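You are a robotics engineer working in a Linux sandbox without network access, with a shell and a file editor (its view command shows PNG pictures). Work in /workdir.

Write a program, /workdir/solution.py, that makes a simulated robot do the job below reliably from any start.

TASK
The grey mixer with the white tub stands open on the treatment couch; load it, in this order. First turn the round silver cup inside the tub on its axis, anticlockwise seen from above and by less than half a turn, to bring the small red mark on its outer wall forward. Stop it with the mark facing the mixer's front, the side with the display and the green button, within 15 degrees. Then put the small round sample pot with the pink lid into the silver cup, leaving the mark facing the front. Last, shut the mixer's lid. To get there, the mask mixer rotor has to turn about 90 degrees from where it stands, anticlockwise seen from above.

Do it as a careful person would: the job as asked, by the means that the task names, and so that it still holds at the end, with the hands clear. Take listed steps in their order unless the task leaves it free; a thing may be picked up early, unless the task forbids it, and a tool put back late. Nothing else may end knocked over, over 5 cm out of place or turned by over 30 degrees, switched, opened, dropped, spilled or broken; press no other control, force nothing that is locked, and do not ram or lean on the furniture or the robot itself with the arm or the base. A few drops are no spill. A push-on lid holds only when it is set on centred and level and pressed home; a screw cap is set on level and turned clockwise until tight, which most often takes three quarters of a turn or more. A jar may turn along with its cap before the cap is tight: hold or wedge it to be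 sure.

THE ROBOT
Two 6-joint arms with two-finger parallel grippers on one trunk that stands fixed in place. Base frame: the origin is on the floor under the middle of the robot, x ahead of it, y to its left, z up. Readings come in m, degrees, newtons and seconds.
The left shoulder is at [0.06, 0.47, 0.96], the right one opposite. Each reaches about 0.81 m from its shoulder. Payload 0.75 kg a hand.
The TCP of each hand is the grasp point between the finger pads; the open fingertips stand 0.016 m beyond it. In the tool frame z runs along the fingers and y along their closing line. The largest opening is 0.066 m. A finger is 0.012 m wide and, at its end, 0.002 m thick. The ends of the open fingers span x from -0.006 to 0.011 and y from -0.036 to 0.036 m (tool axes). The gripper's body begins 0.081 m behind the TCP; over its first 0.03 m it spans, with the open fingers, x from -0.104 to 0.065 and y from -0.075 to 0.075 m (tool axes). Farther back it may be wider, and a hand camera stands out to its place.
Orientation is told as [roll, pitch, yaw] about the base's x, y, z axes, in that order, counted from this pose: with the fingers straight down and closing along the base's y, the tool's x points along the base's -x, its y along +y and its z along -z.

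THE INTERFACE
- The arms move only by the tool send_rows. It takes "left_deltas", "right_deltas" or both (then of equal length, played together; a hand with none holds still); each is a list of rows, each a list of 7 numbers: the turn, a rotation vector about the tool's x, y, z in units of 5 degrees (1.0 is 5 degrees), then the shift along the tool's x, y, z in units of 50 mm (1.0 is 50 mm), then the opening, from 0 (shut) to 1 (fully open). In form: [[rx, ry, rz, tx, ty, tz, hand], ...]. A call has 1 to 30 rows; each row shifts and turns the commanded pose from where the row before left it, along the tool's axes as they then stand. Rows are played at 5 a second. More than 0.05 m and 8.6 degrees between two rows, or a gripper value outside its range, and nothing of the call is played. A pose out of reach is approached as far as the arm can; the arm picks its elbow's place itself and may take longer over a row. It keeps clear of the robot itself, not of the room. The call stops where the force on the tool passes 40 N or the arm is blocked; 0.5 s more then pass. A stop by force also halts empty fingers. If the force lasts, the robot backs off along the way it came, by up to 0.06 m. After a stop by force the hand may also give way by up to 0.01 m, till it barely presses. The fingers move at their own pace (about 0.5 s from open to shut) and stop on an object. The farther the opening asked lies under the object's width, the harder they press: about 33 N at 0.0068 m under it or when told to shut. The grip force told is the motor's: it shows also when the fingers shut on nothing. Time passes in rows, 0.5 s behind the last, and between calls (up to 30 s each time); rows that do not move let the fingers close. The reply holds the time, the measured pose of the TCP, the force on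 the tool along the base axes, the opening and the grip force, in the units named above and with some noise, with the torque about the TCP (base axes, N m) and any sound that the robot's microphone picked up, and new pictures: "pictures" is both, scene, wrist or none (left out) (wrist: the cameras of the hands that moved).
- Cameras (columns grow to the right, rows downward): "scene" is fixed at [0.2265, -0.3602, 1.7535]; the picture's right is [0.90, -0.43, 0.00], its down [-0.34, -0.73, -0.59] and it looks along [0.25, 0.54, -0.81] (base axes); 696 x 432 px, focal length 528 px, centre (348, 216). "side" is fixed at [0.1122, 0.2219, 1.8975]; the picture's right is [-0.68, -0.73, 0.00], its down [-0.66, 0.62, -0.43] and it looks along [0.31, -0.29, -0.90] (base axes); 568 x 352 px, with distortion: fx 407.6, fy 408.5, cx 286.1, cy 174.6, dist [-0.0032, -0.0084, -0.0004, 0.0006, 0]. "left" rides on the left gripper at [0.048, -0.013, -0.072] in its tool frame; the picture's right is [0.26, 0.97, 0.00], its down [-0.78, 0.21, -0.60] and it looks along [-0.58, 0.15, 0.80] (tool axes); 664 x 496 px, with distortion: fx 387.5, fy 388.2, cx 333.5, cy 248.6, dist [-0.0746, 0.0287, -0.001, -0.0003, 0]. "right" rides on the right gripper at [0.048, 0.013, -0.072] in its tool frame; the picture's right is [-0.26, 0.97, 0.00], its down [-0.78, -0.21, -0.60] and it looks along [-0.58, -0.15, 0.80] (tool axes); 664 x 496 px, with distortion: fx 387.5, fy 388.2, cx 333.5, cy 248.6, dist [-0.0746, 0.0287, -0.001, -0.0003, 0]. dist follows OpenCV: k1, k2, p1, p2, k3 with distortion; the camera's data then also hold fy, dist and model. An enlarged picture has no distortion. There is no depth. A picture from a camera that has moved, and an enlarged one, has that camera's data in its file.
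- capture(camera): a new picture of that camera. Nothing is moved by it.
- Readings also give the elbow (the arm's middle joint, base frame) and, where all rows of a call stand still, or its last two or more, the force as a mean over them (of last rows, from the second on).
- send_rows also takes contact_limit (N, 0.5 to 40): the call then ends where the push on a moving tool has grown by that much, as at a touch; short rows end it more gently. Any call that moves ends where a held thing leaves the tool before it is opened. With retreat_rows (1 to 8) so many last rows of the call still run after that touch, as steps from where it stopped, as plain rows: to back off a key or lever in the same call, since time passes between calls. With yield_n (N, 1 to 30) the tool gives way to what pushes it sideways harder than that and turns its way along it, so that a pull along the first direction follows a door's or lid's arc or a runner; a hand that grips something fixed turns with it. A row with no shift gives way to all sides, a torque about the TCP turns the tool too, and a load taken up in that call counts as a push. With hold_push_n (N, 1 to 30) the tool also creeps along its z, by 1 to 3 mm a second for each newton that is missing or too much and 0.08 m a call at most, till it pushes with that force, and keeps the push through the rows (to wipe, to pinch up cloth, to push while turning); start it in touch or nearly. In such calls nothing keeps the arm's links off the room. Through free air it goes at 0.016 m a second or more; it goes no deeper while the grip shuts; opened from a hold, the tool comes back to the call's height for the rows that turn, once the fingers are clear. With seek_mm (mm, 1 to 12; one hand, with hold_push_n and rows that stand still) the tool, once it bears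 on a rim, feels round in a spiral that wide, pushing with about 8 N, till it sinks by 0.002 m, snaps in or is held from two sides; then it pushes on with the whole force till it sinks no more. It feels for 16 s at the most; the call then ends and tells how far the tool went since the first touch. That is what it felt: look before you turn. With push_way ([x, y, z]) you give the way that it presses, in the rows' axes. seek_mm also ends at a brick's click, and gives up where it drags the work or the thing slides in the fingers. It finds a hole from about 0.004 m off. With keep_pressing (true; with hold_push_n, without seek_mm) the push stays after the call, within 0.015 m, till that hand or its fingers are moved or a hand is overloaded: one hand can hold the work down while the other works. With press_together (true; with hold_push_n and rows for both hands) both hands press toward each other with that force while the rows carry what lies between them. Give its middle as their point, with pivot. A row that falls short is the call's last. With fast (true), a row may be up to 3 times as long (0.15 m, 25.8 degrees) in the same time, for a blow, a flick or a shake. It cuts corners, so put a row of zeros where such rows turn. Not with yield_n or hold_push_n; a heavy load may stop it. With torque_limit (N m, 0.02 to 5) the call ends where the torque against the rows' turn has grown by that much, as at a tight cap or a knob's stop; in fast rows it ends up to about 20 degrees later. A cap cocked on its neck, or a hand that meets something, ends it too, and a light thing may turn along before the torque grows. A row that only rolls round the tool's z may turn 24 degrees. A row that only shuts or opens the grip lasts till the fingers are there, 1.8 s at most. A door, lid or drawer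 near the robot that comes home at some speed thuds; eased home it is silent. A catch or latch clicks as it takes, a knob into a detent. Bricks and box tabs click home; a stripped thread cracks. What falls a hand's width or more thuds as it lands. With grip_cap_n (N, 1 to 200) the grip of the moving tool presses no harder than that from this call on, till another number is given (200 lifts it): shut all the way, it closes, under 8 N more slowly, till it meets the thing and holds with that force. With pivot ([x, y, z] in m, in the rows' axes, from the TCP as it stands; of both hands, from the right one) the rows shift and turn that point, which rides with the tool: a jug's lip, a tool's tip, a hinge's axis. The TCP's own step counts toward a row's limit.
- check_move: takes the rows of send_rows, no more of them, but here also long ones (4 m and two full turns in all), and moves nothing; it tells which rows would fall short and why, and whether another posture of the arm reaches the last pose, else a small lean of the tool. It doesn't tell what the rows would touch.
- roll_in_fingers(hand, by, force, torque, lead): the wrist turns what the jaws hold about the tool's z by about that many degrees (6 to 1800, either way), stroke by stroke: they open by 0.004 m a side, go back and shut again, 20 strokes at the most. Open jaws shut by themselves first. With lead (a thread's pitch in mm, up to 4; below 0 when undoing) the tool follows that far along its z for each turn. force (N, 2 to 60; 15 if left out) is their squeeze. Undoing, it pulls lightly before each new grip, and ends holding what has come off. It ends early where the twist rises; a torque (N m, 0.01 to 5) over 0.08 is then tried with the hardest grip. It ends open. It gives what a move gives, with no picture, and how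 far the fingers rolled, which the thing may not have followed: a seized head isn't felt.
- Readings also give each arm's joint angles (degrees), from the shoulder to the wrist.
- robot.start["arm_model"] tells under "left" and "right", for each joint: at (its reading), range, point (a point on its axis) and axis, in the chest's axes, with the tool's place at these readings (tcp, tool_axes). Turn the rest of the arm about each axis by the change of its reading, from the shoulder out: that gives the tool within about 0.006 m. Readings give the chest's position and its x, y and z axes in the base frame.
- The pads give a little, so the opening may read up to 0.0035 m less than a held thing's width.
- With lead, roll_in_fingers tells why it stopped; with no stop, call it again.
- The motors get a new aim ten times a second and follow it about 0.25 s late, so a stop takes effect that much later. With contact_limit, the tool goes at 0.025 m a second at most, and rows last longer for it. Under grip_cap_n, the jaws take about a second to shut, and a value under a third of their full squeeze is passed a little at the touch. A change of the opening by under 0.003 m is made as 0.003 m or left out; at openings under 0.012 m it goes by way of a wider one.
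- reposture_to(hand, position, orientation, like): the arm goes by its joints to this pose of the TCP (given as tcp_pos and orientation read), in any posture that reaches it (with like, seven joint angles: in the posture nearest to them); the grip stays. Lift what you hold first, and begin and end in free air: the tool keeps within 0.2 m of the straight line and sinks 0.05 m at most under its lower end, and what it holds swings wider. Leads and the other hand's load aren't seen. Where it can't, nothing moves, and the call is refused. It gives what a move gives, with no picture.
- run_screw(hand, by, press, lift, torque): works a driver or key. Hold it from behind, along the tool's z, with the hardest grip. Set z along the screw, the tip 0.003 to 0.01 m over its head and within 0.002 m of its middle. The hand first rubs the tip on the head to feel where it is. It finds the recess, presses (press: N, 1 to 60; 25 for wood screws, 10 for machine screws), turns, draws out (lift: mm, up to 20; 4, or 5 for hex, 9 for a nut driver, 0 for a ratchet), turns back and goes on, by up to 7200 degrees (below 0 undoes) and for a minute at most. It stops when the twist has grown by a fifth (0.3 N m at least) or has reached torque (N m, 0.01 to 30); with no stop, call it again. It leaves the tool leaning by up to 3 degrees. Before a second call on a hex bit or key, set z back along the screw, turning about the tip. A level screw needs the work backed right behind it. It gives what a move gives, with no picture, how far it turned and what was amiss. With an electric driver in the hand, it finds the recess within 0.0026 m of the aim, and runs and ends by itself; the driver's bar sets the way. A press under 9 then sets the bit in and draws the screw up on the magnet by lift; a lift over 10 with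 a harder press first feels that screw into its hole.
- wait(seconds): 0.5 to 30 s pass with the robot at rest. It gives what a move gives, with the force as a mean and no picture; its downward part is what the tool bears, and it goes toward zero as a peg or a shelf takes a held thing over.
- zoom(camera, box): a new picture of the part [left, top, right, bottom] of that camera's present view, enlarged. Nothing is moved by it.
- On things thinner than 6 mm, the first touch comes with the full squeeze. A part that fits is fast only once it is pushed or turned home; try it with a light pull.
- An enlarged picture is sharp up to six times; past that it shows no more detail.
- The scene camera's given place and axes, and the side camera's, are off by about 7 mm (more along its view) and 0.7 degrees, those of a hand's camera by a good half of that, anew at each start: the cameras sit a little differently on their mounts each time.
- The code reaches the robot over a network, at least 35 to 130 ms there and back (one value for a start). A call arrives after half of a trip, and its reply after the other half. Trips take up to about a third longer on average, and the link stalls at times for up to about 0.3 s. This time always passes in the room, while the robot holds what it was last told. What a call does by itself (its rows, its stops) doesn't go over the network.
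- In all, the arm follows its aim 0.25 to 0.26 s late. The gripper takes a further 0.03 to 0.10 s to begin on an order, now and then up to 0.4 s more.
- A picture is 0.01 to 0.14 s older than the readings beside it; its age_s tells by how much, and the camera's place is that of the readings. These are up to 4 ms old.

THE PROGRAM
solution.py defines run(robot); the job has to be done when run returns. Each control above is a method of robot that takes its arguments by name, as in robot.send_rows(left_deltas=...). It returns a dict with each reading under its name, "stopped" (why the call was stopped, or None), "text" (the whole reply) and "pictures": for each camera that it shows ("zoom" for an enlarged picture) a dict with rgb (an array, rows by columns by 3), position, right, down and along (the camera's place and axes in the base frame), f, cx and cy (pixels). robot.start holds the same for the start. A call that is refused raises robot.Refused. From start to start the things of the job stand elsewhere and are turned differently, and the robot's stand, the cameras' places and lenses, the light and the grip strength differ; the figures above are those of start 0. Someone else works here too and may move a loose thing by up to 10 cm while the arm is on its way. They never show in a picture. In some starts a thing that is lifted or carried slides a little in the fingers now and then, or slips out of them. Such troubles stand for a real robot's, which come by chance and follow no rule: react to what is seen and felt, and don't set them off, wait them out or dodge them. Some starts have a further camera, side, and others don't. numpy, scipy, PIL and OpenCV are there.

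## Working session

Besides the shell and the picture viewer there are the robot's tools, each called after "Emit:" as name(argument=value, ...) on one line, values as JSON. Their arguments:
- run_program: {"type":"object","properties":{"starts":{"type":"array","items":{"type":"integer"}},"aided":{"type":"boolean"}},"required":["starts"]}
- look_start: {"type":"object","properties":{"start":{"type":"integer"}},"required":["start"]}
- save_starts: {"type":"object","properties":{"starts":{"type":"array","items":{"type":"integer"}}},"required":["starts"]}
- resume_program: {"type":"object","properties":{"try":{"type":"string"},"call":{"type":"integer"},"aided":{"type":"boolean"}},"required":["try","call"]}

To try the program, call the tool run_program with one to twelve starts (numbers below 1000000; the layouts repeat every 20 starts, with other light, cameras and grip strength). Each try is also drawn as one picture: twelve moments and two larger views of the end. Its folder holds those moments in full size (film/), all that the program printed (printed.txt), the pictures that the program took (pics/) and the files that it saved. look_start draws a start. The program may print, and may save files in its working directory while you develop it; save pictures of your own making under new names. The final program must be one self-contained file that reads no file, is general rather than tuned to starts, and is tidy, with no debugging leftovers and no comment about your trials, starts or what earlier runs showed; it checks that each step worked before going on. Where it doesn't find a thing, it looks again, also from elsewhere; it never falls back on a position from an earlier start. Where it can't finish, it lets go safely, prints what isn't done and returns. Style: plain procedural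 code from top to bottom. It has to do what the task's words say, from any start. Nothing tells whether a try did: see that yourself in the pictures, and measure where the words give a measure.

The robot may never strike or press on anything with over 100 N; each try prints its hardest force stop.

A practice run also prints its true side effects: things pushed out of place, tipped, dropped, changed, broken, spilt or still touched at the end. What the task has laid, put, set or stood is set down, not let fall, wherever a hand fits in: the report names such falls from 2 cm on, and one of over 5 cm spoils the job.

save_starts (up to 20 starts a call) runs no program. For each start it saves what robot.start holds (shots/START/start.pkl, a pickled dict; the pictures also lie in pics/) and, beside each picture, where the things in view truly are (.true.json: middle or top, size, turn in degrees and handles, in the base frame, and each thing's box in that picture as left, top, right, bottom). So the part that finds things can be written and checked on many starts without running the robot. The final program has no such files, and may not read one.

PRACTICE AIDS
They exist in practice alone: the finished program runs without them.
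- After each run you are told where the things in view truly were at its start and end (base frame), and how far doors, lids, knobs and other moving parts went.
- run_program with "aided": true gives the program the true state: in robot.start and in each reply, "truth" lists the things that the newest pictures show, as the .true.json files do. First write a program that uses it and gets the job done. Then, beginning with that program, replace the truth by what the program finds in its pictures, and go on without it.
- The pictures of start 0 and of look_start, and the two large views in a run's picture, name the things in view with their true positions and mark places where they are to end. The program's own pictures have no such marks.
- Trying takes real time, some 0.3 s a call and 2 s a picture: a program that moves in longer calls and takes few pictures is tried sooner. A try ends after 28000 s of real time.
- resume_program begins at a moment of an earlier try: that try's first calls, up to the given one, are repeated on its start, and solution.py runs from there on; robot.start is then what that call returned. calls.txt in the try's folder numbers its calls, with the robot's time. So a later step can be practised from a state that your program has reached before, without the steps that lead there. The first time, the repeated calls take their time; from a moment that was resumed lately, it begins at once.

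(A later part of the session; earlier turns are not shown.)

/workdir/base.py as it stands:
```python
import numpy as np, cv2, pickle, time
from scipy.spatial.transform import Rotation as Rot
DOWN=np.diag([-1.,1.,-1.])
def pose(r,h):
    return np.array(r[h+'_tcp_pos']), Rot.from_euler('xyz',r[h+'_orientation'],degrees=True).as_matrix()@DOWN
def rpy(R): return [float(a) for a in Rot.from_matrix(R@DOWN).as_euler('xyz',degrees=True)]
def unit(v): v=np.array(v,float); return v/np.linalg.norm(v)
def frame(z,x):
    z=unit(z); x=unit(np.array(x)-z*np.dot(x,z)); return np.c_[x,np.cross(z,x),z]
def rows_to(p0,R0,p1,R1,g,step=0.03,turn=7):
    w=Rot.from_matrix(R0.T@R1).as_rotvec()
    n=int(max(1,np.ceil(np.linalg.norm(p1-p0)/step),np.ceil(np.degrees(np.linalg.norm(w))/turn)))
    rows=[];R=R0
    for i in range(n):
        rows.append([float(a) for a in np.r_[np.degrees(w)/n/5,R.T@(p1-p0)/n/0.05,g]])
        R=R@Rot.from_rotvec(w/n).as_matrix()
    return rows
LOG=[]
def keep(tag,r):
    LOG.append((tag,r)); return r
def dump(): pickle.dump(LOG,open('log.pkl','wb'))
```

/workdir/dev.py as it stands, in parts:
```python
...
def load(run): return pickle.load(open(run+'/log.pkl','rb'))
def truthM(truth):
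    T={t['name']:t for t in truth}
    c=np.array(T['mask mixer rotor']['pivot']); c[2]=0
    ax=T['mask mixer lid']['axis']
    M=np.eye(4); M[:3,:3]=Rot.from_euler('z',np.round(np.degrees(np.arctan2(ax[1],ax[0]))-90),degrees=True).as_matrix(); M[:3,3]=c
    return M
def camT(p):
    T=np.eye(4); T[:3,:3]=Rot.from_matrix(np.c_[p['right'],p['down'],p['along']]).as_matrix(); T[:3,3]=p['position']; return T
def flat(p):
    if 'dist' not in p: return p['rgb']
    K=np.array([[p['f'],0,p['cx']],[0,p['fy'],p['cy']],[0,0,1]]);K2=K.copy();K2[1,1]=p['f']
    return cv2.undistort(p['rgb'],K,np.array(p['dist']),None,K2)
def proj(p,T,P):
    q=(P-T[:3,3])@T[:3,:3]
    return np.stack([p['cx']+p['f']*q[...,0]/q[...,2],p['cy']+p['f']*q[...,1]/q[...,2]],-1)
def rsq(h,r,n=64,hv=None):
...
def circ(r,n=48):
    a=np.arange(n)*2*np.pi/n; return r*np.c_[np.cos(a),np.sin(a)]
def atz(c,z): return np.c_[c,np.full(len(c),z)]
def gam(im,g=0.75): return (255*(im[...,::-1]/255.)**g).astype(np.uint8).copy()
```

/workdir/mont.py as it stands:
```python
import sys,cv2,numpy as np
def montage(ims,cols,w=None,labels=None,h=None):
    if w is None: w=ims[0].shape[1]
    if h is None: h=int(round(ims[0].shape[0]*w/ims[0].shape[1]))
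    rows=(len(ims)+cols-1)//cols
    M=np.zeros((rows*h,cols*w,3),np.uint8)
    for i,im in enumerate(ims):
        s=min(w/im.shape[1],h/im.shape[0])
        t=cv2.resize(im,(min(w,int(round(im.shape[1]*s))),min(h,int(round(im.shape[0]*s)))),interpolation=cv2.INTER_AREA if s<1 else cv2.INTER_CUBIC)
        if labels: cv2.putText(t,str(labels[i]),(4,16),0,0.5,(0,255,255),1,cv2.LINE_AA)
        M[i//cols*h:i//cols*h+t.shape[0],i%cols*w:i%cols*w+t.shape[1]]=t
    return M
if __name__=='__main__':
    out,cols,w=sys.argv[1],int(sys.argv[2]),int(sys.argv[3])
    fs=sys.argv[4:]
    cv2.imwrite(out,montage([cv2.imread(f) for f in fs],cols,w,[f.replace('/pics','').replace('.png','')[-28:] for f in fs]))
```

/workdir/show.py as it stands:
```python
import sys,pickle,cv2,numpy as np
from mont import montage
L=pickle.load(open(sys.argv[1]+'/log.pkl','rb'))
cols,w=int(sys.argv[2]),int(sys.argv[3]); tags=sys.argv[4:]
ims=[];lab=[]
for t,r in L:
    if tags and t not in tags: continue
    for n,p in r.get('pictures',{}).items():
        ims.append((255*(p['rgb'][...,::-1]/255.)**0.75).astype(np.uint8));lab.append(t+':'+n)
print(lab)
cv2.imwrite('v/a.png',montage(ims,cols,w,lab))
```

View /workdir/v/a.png

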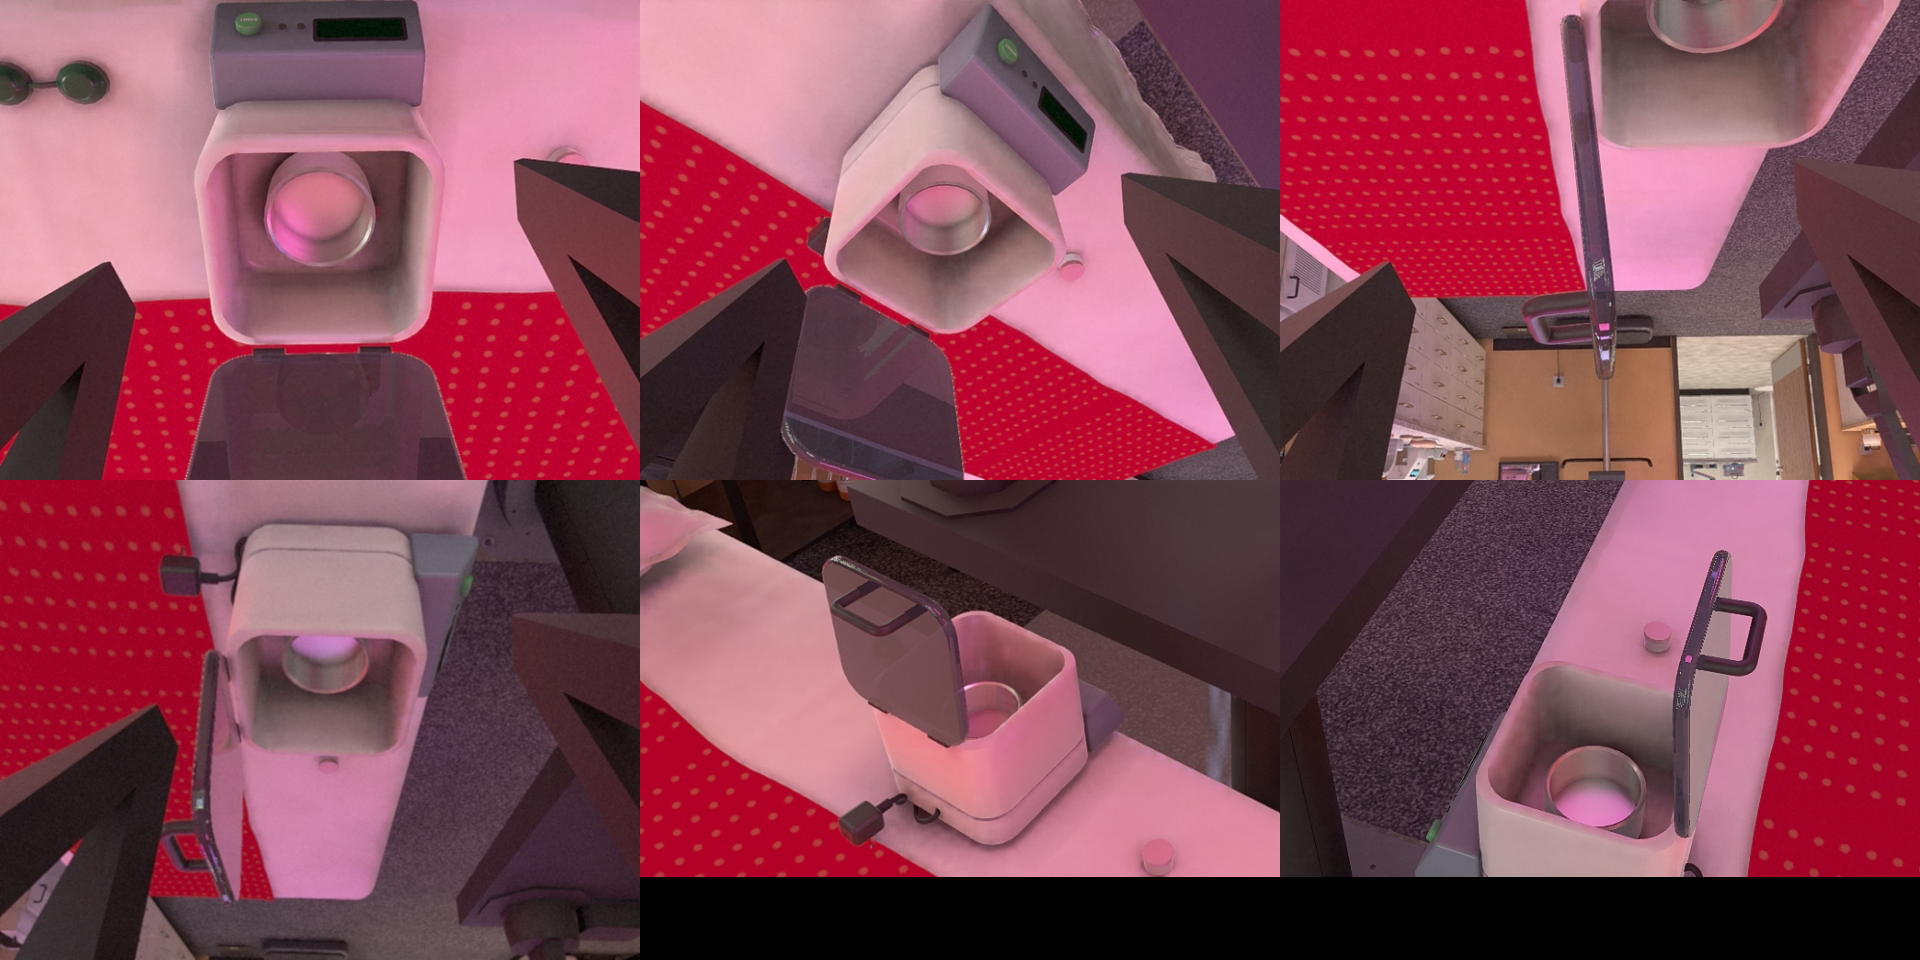

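```bash
cd /workdir; cat > ba.py <<'E'
from dev import *
par=dict(a=.08,ro=.028,zo=.888,b=.072,ri=.02,rc=.041,rci=.037,zc=.84,s0=.005,s1=.165,lw=.08,lr=.026,n0=-.002,n1=.006,cw=.078,zt=.81,u1=-.114,u0=-.135,z0=.762,dv0=0.0,dv1=.066,dz0=.776,dz1=.799,zs=.765,ab=.08)
def seg(a,b,n=10):
    a,b=np.array(a,float),np.array(b,float);t=(np.arange(n)+.5)/n
    return a+(b-a)*t[:,None],np.tile(unit(b-a),(n,1))
def loop(c):
    d=np.roll(c,-1,0)-np.roll(c,1,0); return c,d/np.linalg.norm(d,axis=1)[:,None]
A=np.radians(85);S=np.array([-np.cos(A),0,np.sin(A)]);N=np.array([np.sin(A),0,np.cos(A)]);PV=np.array([.083,0,.895])
def model(p,eye):
    out=[]
    def add(name,c,vis=None):
        P,D=c
        v=np.ones(len(P),bool) if vis is None else vis(P,D)
        out.append((P,D,v,[name]*len(P)))
    def through(P,D):
        q=P+(eye-P)*((.89-P[:,2])/(eye[2]-P[:,2]))[:,None]
        return np.abs(q[:,:2]).max(1)<.068
    add('outer',loop(atz(rsq(p['a'],p['ro']),p['zo'])),lambda P,D:np.sum(np.cross(D,[0,0,1])*(eye-P),1)<0)
    add('inner',loop(atz(rsq(p['b'],p['ri']),.89)),lambda P,D:np.sum(np.cross(D,[0,0,1])*(eye-P),1)>0)
    add('cupo',loop(atz(circ(p['rc']),p['zc'])),lambda P,D:through(P,D)&(np.sum(np.cross(D,[0,0,1])*(eye-P),1)<0))
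    add('cupi',loop(atz(circ(p['rci']),p['zc'])),lambda P,D:through(P,D)&(np.sum(np.cross(D,[0,0,1])*(eye-P),1)>0))
    add('seam',loop(atz(rsq(p['ab'],p['ro']),p['zs'])),lambda P,D:(np.sum(np.cross(D,[0,0,1])*(eye-P),1)>0.05)&(P[:,0]>-.06))
    c=rsq((p['s1']-p['s0'])/2,p['lr'],hv=p['lw'])
    for nm,n,sg in (('lid0',p['n0'],1),('lid1',p['n1'],-1)):
        L=PV+(c[:,:1]+(p['s1']+p['s0'])/2)*S+c[:,1:]*[0,1,0]+n*N
        ctr=L.mean(0)
        def vis(P,D):
            o=np.cross(D,N); o*=np.sign(np.sum(o*(P-ctr),1))[:,None]
            return (np.sum(o*(eye-P),1)>0)!=(((eye-P)@N)*sg<0)
        add(nm,loop(L),vis)
    if eye[0]<-.1:
        sl=lambda z,v:[p['u0']+(p['u1']-p['u0'])*(z-p['z0'])/(p['zt']-p['z0']),v,z]
        for k,(z0,v0,z1,v1) in enumerate([(p['dz0'],p['dv0'],p['dz0'],p['dv1']),(p['dz1'],p['dv0'],p['dz1'],p['dv1']),(p['dz0'],p['dv0'],p['dz1'],p['dv0']),(p['dz0'],p['dv1'],p['dz1'],p['dv1'])]):
            add('disp',seg(sl(z0,v0),sl(z1,v1),6 if k<2 else 3))
        add('cfront',seg([p['u0'],-.07,p['z0'] if eye[0]>-.135 else .74],[p['u0'],.07,p['z0'] if eye[0]>-.135 else .74]))
        add('ctop',seg([p['u1'],-.07,p['zt']],[p['u1'],.07,p['zt']]))
        for sg in (-1,1):
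            if sg*eye[1]<.07:
                add('cside',seg([p['u1'],sg*p['cw'],p['zt']],[-.085,sg*p['cw'],p['zt']],4))
                add('cside',seg([p['u1'],sg*p['cw'],p['zt']],[p['u0'],sg*p['cw'],p['z0']],4))
    P,D,v=[np.concatenate([o[i] for o in out]) for i in range(3)]
    nm=np.array(sum([o[3] for o in out],[]))
    # hidden behind the lid
    t=((PV-P)@N)/((eye-P)@N); q=P+(eye-P)*t[:,None]-PV
    hid=(t>0.01)&(t<1)&(np.abs(q[:,1])<.085)&(q@S>0)&(q@S<.17)&~np.char.startswith(nm,'lid')
    return P,D,v&~hid,nm
def move(T,x):
    U=T.copy(); U[:3,:3]=T[:3,:3]@Rot.from_rotvec(x[:3]).as_matrix(); U[:3,3]+=x[3:]; return U
def prep(p): return cv2.GaussianBlur(np.sqrt(flat(p).astype(np.float32)/255),(0,0),.8)
def normals(p,T,P,D):
    uv=proj(p,T,P);t=proj(p,T,P+1e-4*D)-uv;t/=np.linalg.norm(t,axis=1)[:,None];return uv,np.c_[-t[:,1],t[:,0]],t
def profile(im,uv,n,t,L):
    o=np.arange(-L-1,L+2)
    acc=0
    for k in (-2,0,2):
        g=(uv[:,None]+n[:,None]*o[None,:,None]+k*t[:,None]).astype(np.float32)
        acc=acc+cv2.remap(im,g[...,0],g[...,1],cv2.INTER_LINEAR,borderMode=cv2.BORDER_REPLICATE)
    return np.linalg.norm(acc[:,2:]-acc[:,:-2],axis=2)/3
def peaks(Sx,L,sig):
    o=np.arange(-L,L+1);ism=np.zeros_like(Sx,bool);ism[:,1:-1]=(Sx[:,1:-1]>=Sx[:,2:])&(Sx[:,1:-1]>Sx[:,:-2])
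    W=np.where(ism,np.minimum(Sx,.08)*np.exp(-.5*(o/sig)**2),0);k=W.argmax(1).clip(1,2*L-1);i=np.arange(len(k))
    a,b,c=Sx[i,k-1],Sx[i,k],Sx[i,k+1]
    return o[k]+np.clip(.5*(a-c)/np.minimum(a-2*b+c,-1e-9),-.5,.5),np.where(W.max(1)>0,np.minimum(b,.06)/.06,0)
def coarse(p,im,T,P,D,R=60):
    gx,gy=[cv2.Sobel(im,cv2.CV_32F,*o)/4 for o in ((1,0),(0,1))]
    c=cv2.GaussianBlur((gx*gx-gy*gy).sum(2),(0,0),1.2);s=cv2.GaussianBlur((2*gx*gy).sum(2),(0,0),1.2)
    mp=[]
    for k in range(12):
        e=np.sqrt(np.maximum(0,c*np.cos(k*np.pi/6)+s*np.sin(k*np.pi/6)));mp.append(cv2.GaussianBlur(cv2.dilate(e/(e+.03),np.ones((3,3))),(0,0),1.5))
    mp=np.array(mp);mp-=mp.mean(0);mp=np.pad(mp,((0,0),(2*R,2*R),(2*R,2*R)))
    best=(-1e9,)
    for roll in np.radians(np.arange(-6,6.1,1.5)):
      for dz in (-.012,-.006,0,.006,.012):
        U=move(T,np.r_[0,0,roll,T[:3,2]*dz]);uv,n,t=normals(p,U,P,D);b=np.round(np.arctan2(n[:,1],n[:,0])/np.pi*12).astype(int)%12
        acc=0
        for (u,v),k in zip(np.round(uv).astype(int),b):
            if -R<u<im.shape[1]+R and -R<v<im.shape[0]+R: acc=acc+mp[k,v+R:v+3*R,u+R:u+3*R]
        j=np.unravel_index(acc.argmax(),acc.shape)
        if acc.max()>best[0]: best=(acc.max(),move(U,np.r_[(j[0]-R)/p['f'],-(j[1]-R)/p['f'],0,0,0,0]))
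    return best[1]
if __name__=='__main__':
    V=[]
    for run,tags in (('003_start10',['topz','toplz','frontz','leftz']),('004_start2',['front','diag','side','scene']),('004_start14',['front','diag','side','scene'])):
        L=dict(load('runs/'+run));M=truthM((L.get('start') or L['top'])['truth'])
        for t in tags:
            p=L[t]['pictures']['zoom'];T0=np.linalg.inv(M)@camT(p);im=prep(p)
            P,D,v,nm=model(par,T0[:3,3]);V.append(dict(p=p,im=im,T0=T0,T=coarse(p,im,T0,P[v],D[v]),tag=run[4:]+t))
    keys=list(par)
    p0=dict(par)
    for it,Lr in enumerate([10,8,8,6,6,5,4,4,3,3,3]):
        for w in V:
            P,D,v,nm=model(par,w['T0'][:3,3]);uv,n,t=normals(w['p'],w['T'],P,D);H,W=w['im'].shape[:2]
            v&=(uv[:,0]>3)&(uv[:,0]<W-3)&(uv[:,1]>3)&(uv[:,1]<H-3)
            o,wt=peaks(profile(w['im'],uv,n,t,Lr),Lr,Lr*.6);w.update(q=uv+n*o[:,None],n=n,w=wt*v,nm=nm)
        free=it>=2
        def res(x):
            pp=dict(zip(keys,np.array([par[k] for k in keys])+x[:len(keys)]*free));r=[]
            for i,w in enumerate(V):
                T=move(w['T'],x[len(keys)+6*i:][:6]);P=model(pp,w['T0'][:3,3])[0]
                r.append(np.sum((proj(w['p'],T,P)-w['q'])*w['n'],1)*w['w']);r.append((T[:3,3]-w['T0'][:3,3])/.01)
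            r.append([(pp[k]-p0[k])/(.01 if k not in('a','ab') else .0002) for k in keys])
            return np.concatenate(r)
        x=np.zeros(len(keys)+6*len(V))
        r0=res(x);J=np.array([(res(x+1e-5*e)-r0)/1e-5 for e in np.eye(len(x))]).T
        for _ in range(15):
            r=r0+J@x;ww=1/(1+(r/(Lr*.2))**2);x=-np.linalg.solve(J.T@(J*ww[:,None])+1e-3*np.eye(len(x)),J.T@(ww*r0))
        if free:
            for k,d in zip(keys,x): par[k]+=d
        for i,w in enumerate(V): w['T']=move(w['T'],x[len(keys)+6*i:][:6])
    print({k:round(float(v),4) for k,v in par.items()})
    ims=[]
    for w in V:
        T,T0=w['T'],w['T0'];print(w['tag'],np.round((T[:3,3]-T0[:3,3])*1000,1),np.round(np.degrees(Rot.from_matrix(T[:3,:3]@T0[:3,:3].T).as_rotvec()),1))
        im=gam(w['p']['rgb']);P,D,v,nm=model(par,T0[:3,3])
        for u in proj(w['p'],T,P[v]): cv2.circle(im,tuple(np.int32(u*8)),10,(0,255,0),-1,cv2.LINE_AA,3)
        ims.append(im)
    cv2.imwrite('v/a.png',montage([ims[i] for i in (0,1,3,4,5,7,8,10,11)],3,640,h=480))
E
time python3 ba.py
```

```text
{'a': 0.0806, 'ro': 0.0307, 'zo': 0.8888, 'b': 0.0706, 'ri': 0.0231, 'rc': 0.0399, 'rci': 0.0379, 'zc': 0.8412, 's0': 0.0054, 's1': 0.1635, 'lw': 0.079, 'lr': 0.0295, 'n0': -0.0029, 'n1': 0.0068, 'cw': 0.0741, 'zt': 0.8099, 'u1': -0.1129, 'u0': -0.1342, 'z0': 0.7579, 'dv0': -0.0002, 'dv1': 0.0634, 'dz0': 0.7747, 'dz1': 0.7997, 'zs': 0.7489, 'ab': 0.08}
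start10topz [ 4.1 -4.   3.1] [ 1.6 -0.4 -2. ]
start10toplz [ 1.5 -3.2  5.1] [ 1.3 -0.3 -1.6]
start10frontz [ 8.5 -2.2  5. ] [ 1.7 -0.8 -1.2]
start10leftz [-0.4 -2.1  4.9] [ 1.6  0.1 -1.4]
start2front [-2.  -6.7  3.8] [ 1.6  2.  -0.2]
start2diag [-3.7 -1.6  1.8] [ 1.5  2.  -0.8]
start2side [-0.3 -9.1  4.5] [ 2.1  1.  -0.6]
start2scene [-15.   -0.6 -10.4] [-0.4 -0.6  1.1]
start14front [ 0.7 -2.3  1.6] [ 1.5 -0.1  1.7]
start14diag [2.  2.1 2.6] [ 1.3 -1.2  1.1]
start14side [-3.2  6.4  3.8] [ 0.5 -2.3  0.5]
start14scene [-2.2  6.5  1.1] [ 0.2  0.3 -0.7]
real	0m16.495s
user	0m17.694s
sys	0m0.364s
```

View /workdir/v/a.png

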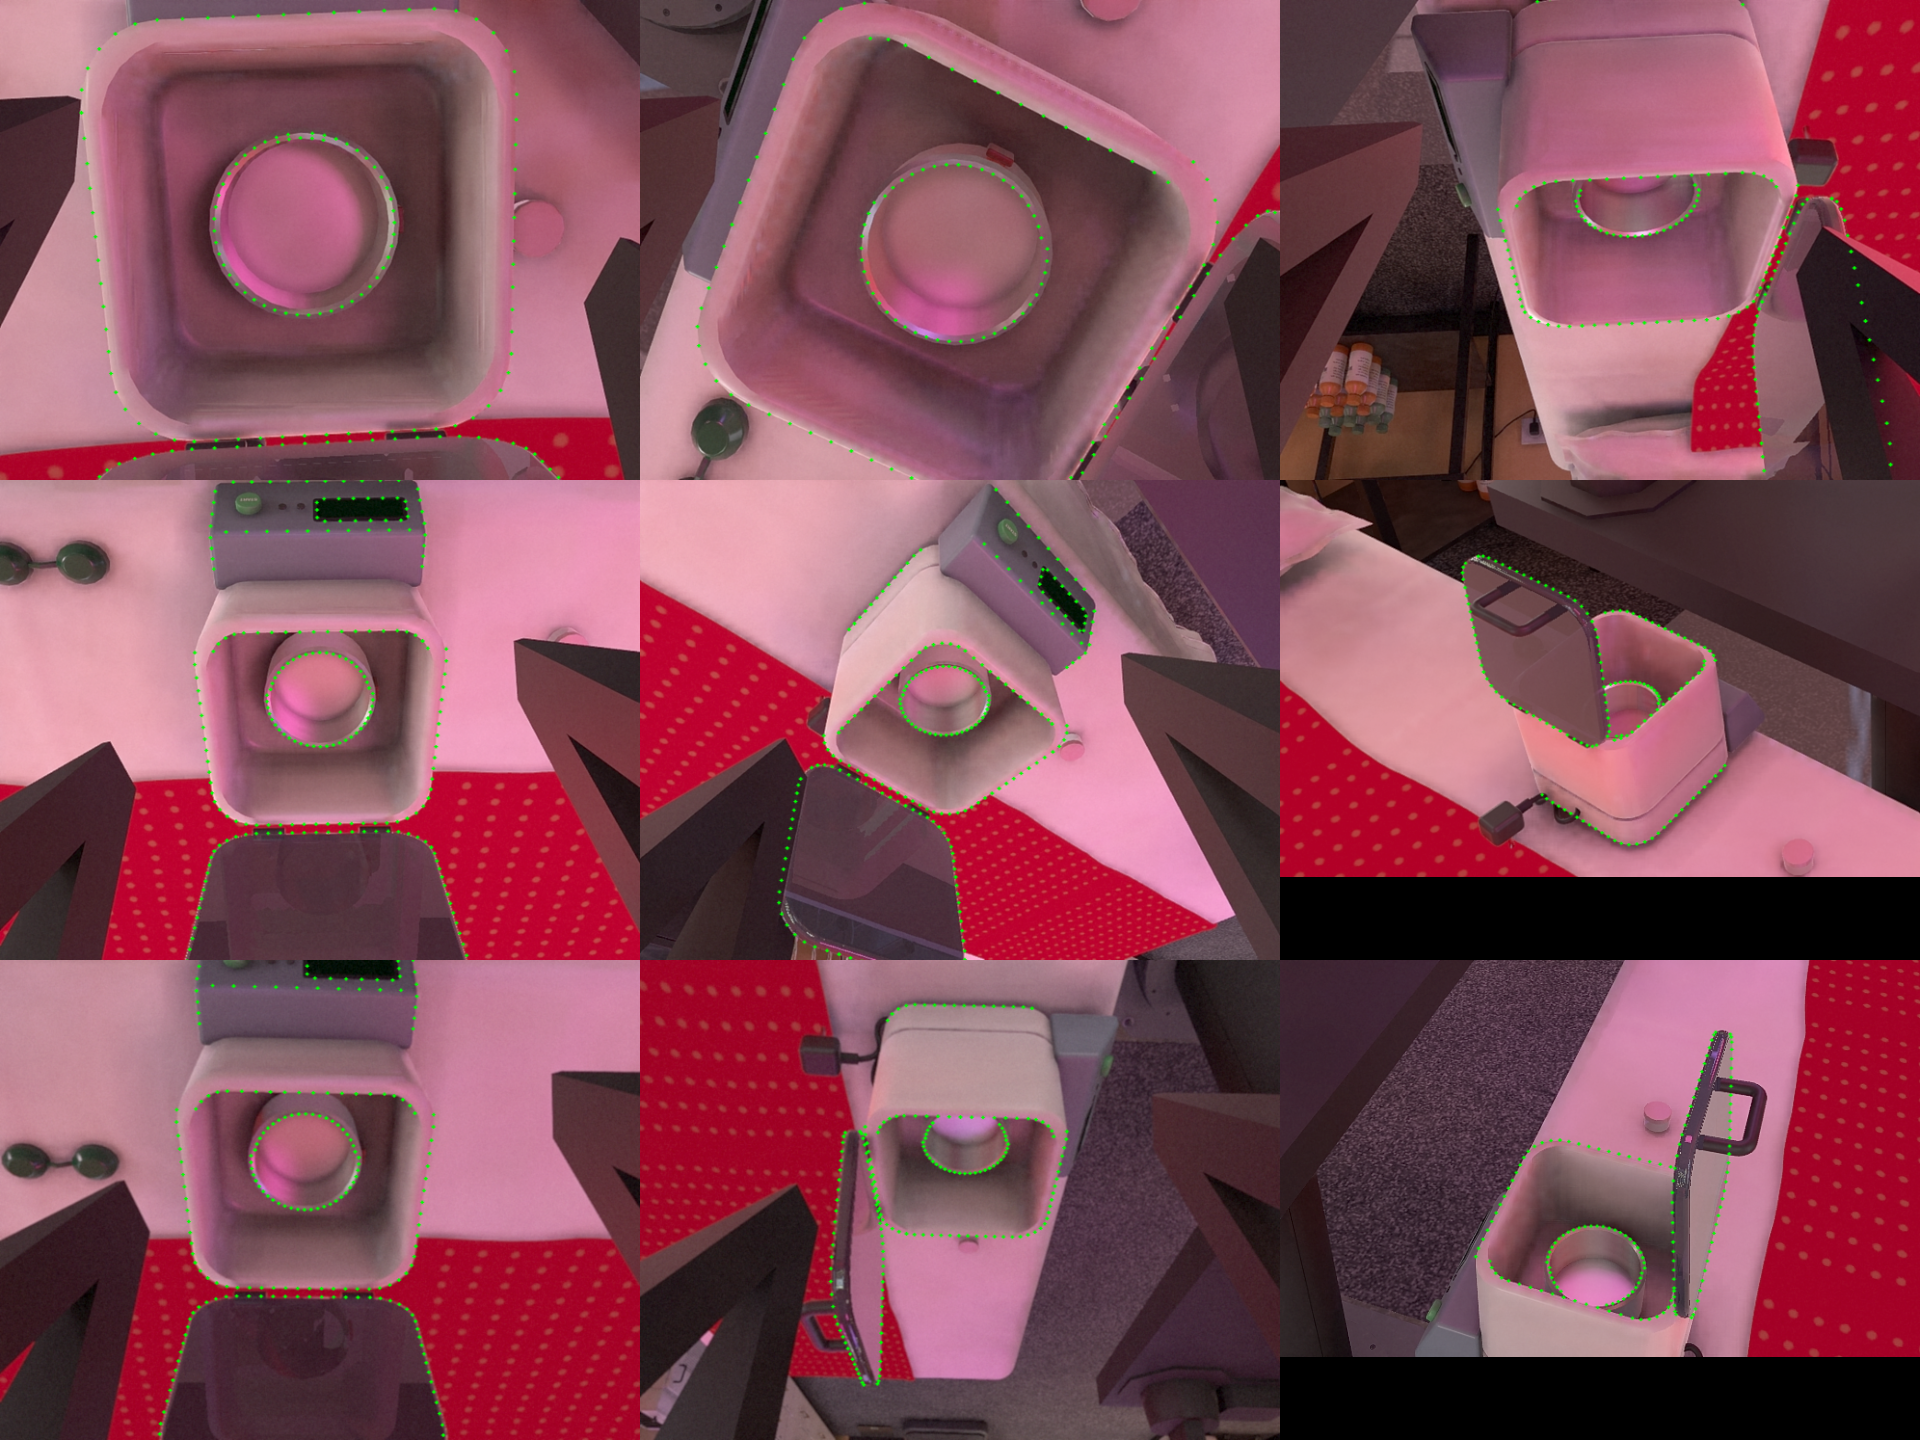

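```bash
cd /workdir; cat > e4.py <<'E'
def run(robot):
    s=robot.start
    T={t['name']:t for t in s['truth']}
    c=np.array(T['mask mixer rotor']['pivot']); c[2]=0
    h='right'; st={'r':s}
    def rep(tag):
        r=st['r'];p,R=pose(r,h);t={t['name']:t for t in r.get('truth',[])}
        print(tag,np.round(p-c,4),r[h+'_orientation'],r[h+'_force'],r[h+'_moment'],r[h+'_finger_gap'],r[h+'_grasp_force'],r['stopped'],t.get('mask mixer rotor',{}).get('now'),t.get('mask mixer lid',{}).get('now'),t.get('mask mixer rotor',{}).get('pivot'),[l for l in r['text'].split('\n') if 'sound' in l or 'heard' in l])
    def go(p,R,g,n=1,step=0.03,turn=7,**kw):
        for i in range(n):
            p0,R0=pose(st['r'],h); rows=rows_to(p0,R0,c+p,R,g,step,turn)
            for k in range(0,len(rows),30): st['r']=robot.send_rows(**{h+'_deltas':rows[k:k+30]},**kw)
        rep('go')
    def ori(yaw,lean,az=180):
        a=np.radians(az)
        return Rot.from_rotvec(np.radians(lean)*np.array([-np.sin(a),np.cos(a),0])).as_matrix()@Rot.from_euler('z',yaw,degrees=True).as_matrix()@DOWN
    R=ori(150,10)
    st['r']=robot.reposture_to(hand=h,position=list(c+[-0.08,0,1.08]),orientation=rpy(R)); rep('rp'); print(st['r'][h+'_joint angles'])
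    P=np.array([0,0,0.844])
    go(P-0.12*R[:,2],R,0.6,3)
    keep('above',robot.capture(camera=h))
    go(P-0.05*R[:,2],R,0.6,3,step=0.015)
    keep('near',robot.capture(camera=h))
    go(P,R,0.6,3,step=0.01)
    keep('in',robot.capture(camera=h))
    st['r']=robot.send_rows(right_deltas=[[0,0,0,0,0,0,1]]*3); rep('open')
    keep('open',robot.capture(camera=h))
    for i in range(4):
        st['r']=robot.send_rows(right_deltas=[[0,0,-1,0,0,0,1]]*3); rep('roll')
    keep('rolled',robot.capture(camera=h))
    st['r']=robot.send_rows(right_deltas=[[0,0,0,0,0,0,.6]]*3); rep('close')
    R=ori(210,10)
    go(P-0.15*R[:,2],R,0.6,1)
    go(np.array([-0.08,0,1.1]),R,0.6,1)
    # lid
    R=ori(45,45,225)
    st['r']=robot.reposture_to(hand=h,position=list(c+[-0.03,0,1.14]),orientation=rpy(R)); rep('rp'); print(st['r'][h+'_joint angles'])
    R=ori(90,50,270)
    go(np.array([0.0,-0.12,1.13]),R,0,1)
    go(np.array([0.11,-0.14,1.08]),R,0,1)
    piv=np.array([.083,-0.062,.895])
    def at(ang,s,n):
        a=np.radians(ang); return piv+s*np.array([-np.cos(a),0,np.sin(a)])+n*np.array([np.sin(a),0,np.cos(a)])
    go(at(85,.145,.04),R,0,2)
    keep('behind',robot.capture(camera='scene'))
    for ang in (80,72,64,56,48,40,30,20,10,3,-2):
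        go(at(ang,.145,.018),R,0,1,step=0.006)
        if ang in (64,30,-2): keep('lid%d'%ang,robot.capture(camera='scene'))
    go(at(0,.145,.1),R,0,1)
    dump()
E
cat base.py e4.py > solution.py
```

```text
(no output)
```

Emit:
run_program(starts=[2], aided=true)

```text
start 2: the program ran to its end; ended at 57 s after 44 calls; force stops 0; side effects: none; picture: runs/005_start2/film.png
truly, at the start (base frame, m): mask mixer rotor middle [0.39, -0.15, 0.813], turned to 180.0 degrees (shut 0.0, open 360.0); sample pot of cream middle [0.387, 0.066, 0.749], turned 32.0 degrees; mask mixer rotor cup top [0.39, -0.15, 0.802], turned 90.0 degrees; mask mixer lid middle [0.468, -0.15, 0.98], turned to 85.0 degrees (shut 0.0, open 100.0); mask mixer start button middle [0.264, -0.198, 0.785], slid to -0.0 (shut 0.0, open 0.003); mask mixer middle [0.362, -0.15, 0.815], turned -90.0 degrees
truly, at the end (base frame, m): mask mixer rotor middle [0.39, -0.15, 0.813], turned to 233.0 degrees (shut 0.0, open 360.0); sample pot of cream middle [0.387, 0.066, 0.749], turned 32.0 degrees; mask mixer rotor cup top [0.39, -0.15, 0.802], turned 143.0 degrees; mask mixer lid middle [0.388, -0.15, 0.898], turned to -0.0 degrees (shut 0.0, open 100.0); mask mixer start button middle [0.264, -0.198, 0.785], slid to -0.0 (shut 0.0, open 0.003); mask mixer middle [0.363, -0.15, 0.815], turned -90.0 degrees; mask mixer cord middle [0.475, -0.183, 0.754]; pair of eye shields middle [0.312, -0.37, 0.748], turned -90.0 degrees; mask mixer plug middle [0.52, -0.192, 0.765], turned -95.0 degrees
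truly, parts that move: mask mixer rotor turns from 0 (shut) to 360 (open) degrees: 180 at the start, 176.8 to 233 on the way, 233 at the end; mask mixer lid turns from 0 (shut) to 100 (open) degrees: 85 at the start, -0 to 85 on the way, -0 at the end; mask mixer start button slides from 0 (shut) to 3 (open) mm: -0 at the start, -0 to -0 on the way, -0 at the end
33.0 85.0 [0.39, -0.15, 0.8] []
go [-0.0258 -0.0033  0.9742] [5.9, 6.3, -149.9] [-1.0, -2.2, -9.0] [0.23, -0.21, 0.0] 0.0394 0.0 None 233.0 85.0 [0.39, -0.15, 0.8] []
go [-0.082   0.0013  1.0994] [5.6, 8.9, -149.0] [-0.6, -2.1, -8.7] [0.31, -0.05, 0.1] 0.0394 0.1 None 233.0 85.0 [0.39, -0.15, 0.8] []
rp [-0.028   0.0042  1.1262] [-0.8, -42.8, 46.0] [8.8, 13.0, 9.2] [-0.39, 0.22, 0.02] 0.0394 0.0 None 233.0 85.0 [0.39, -0.15, 0.8] []
[48.0, -9.8, 0.0, 98.4, -3.0, 48.7, 3.4]
go [-0.0049 -0.1249  1.1338] [-0.3, -51.4, 89.6] [-12.0, -0.1, -6.6] [-0.14, -0.15, -0.22] 0.0 22.7 None 233.0 85.0 [0.39, -0.15, 0.8] []
go [ 0.1095 -0.1382  1.08  ] [0.4, -50.1, 89.8] [-18.6, 0.4, -7.4] [0.14, -0.22, -0.28] 0.0 23.2 None 233.0 85.0 [0.39, -0.15, 0.8] []
go [ 0.1115 -0.0609  1.0379] [0.5, -49.7, 89.6] [11.0, 0.7, 4.6] [-0.04, 0.22, 0.29] 0.0 23.0 None 233.0 85.0 [0.39, -0.15, 0.8] []
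go [ 0.0781 -0.0618  1.0302] [3.0, -49.3, 87.3] [20.0, 3.7, 1.1] [-0.15, 0.18, 0.32] 0.0 23.1 None 233.0 81.1 [0.39, -0.15, 0.8] []
go [ 0.0549 -0.062   1.0392] [-0.6, -50.4, 90.6] [19.5, 2.8, 2.4] [-0.16, 0.23, 0.25] 0.0 22.8 None 233.0 73.6 [0.39, -0.15, 0.8] []
go [ 0.0347 -0.0622  1.0343] [-0.7, -50.1, 90.6] [17.5, 3.6, 2.2] [-0.15, 0.24, 0.28] 0.0 22.7 None 233.0 65.7 [0.39, -0.15, 0.8] []
go [ 0.0167 -0.0614  1.0263] [0.2, -50.0, 89.9] [16.7, 3.9, 1.7] [-0.1, 0.2, 0.27] 0.0 22.8 None 233.0 58.0 [0.39, -0.15, 0.8] []
go [-9.0000e-04 -6.1800e-02  1.0152e+00] [0.0, -50.1, 90.0] [16.1, 3.5, 1.5] [-0.08, 0.19, 0.31] 0.0 22.5 None 233.0 50.1 [0.39, -0.15, 0.8] []
go [-0.0163 -0.0622  1.0027] [-0.2, -50.1, 90.2] [16.2, 2.9, 0.8] [-0.06, 0.24, 0.27] 0.0 23.6 None 233.0 41.9 [0.39, -0.15, 0.8] []
go [-0.0341 -0.0606  0.9832] [-0.2, -49.6, 90.2] [15.5, 4.5, -0.2] [-0.04, 0.19, 0.31] 0.0 23.1 None 233.0 30.7 [0.39, -0.15, 0.8] []
go [-0.0477 -0.0629  0.9632] [0.0, -50.2, 89.8] [14.6, 2.9, -1.3] [-0.01, 0.23, 0.31] 0.0 23.0 None 233.0 20.9 [0.39, -0.15, 0.8] []
go [-0.0552 -0.0614  0.9466] [-2.3, -50.7, 91.7] [2.2, -1.1, 7.6] [0.05, 0.21, 0.32] 0.0 23.0 None 233.0 13.5 [0.39, -0.15, 0.8] []
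go [-0.0622 -0.0615  0.9196] [-0.4, -50.1, 90.4] [2.9, -0.5, 6.8] [0.08, 0.2, 0.28] 0.0 22.7 None 233.0 2.2 [0.39, -0.15, 0.8] []
go [-0.06   -0.0599  0.9146] [-0.4, -50.6, 90.3] [5.9, -0.4, 13.0] [0.19, 0.24, 0.28] 0.0 23.0 None 233.0 -0.0 [0.39, -0.15, 0.8] ['heard: thud']
go [-0.0676 -0.0641  0.9743] [3.7, -48.4, 87.0] [-2.1, -0.6, -10.0] [-0.01, -0.18, -0.26] 0.0 23.1 None 233.0 -0.0 [0.39, -0.15, 0.8] []
```

```bash
cd /workdir; head -14 runs/005_start2/printed.txt; python3 show.py runs/005_start2 4 480 above near in open rolled behind lid64 lid-2
```

```text
rp [-7.9300e-02 -3.0000e-04  1.0794e+00] [-4.6, 8.6, 149.0] [2.9, 1.8, 7.9] [-0.25, 0.29, -0.06] 0.0659 0.1 None 180.0 85.0 [0.39, -0.15, 0.8] []
[56.0, 5.6, 0.0, 79.9, -8.3, 89.4, -93.8]
go [-2.190e-02 -5.000e-04  9.602e-01] [-4.7, 8.5, 149.5] [-4.4, -4.3, 0.6] [0.31, -0.19, 0.09] 0.04 0.1 None 180.0 85.0 [0.39, -0.15, 0.8] []
go [-0.0079 -0.0015  0.8903] [-5.1, 8.7, 149.6] [1.4, -1.5, 0.6] [0.32, -0.14, 0.07] 0.04 0.0 None 180.0 85.0 [0.39, -0.15, 0.8] []
go [ 4.000e-04 -7.000e-04  8.433e-01] [-5.1, 8.8, 149.3] [-0.2, 1.6, 5.1] [-0.34, 0.15, -0.05] 0.04 0.0 None 180.0 85.0 [0.39, -0.15, 0.8] []
open [6.000e-04 3.000e-03 8.445e-01] [-5.7, 8.6, 149.6] [5.7, 9.7, 9.5] [-0.91, 0.75, -0.11] 0.0594 0.1 None 176.8 85.0 [0.39, -0.15, 0.8] []
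roll [0.     0.0027 0.8448] [-3.4, 9.5, 163.9] [-2.0, 2.7, 9.7] [0.77, -0.48, 0.03] 0.0606 0.1 None 191.0 85.0 [0.39, -0.15, 0.8] []
roll [0.     0.0023 0.8461] [-0.9, 10.0, 178.4] [-6.3, -3.6, 10.7] [1.09, -0.28, -0.07] 0.0618 0.1 None 204.8 85.0 [0.39, -0.15, 0.8] []
roll [3.000e-04 1.800e-03 8.474e-01] [1.7, 10.0, -166.4] [-5.3, -4.2, 12.5] [1.11, -0.04, -0.05] 0.0627 0.1 None 218.6 85.0 [0.39, -0.15, 0.8] []
roll [0.0009 0.0018 0.8483] [4.1, 9.3, -151.3] [-5.9, -5.0, 13.7] [0.89, 0.35, -0.09] 0.0634 0.0 None 232.6 85.0 [0.39, -0.15, 0.8] []
close [ 1.200e-03 -7.000e-04  8.426e-01] [4.7, 8.6, -149.9] [-3.4, -1.8, 3.6] [0.12, -0.2, 0.07] 0.0394 0.0 None 233.0 85.0 [0.39, -0.15, 0.8] []
go [-0.0258 -0.0033  0.9742] [5.9, 6.3, -149.9] [-1.0, -2.2, -9.0] [0.23, -0.21, 0.0] 0.0394 0.0 None 233.0 85.0 [0.39, -0.15, 0.8] []
go [-0.082   0.0013  1.0994] [5.6, 8.9, -149.0] [-0.6, -2.1, -8.7] [0.31, -0.05, 0.1] 0.0394 0.1 None 233.0 85.0 [0.39, -0.15, 0.8] []
rp [-0.028   0.0042  1.1262] [-0.8, -42.8, 46.0] [8.8, 13.0, 9.2] [-0.39, 0.22, 0.02] 0.0394 0.0 None 233.0 85.0 [0.39, -0.15, 0.8] []
['above:right', 'near:right', 'in:right', 'open:right', 'rolled:right', 'behind:scene', 'lid64:scene', 'lid-2:scene']
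```

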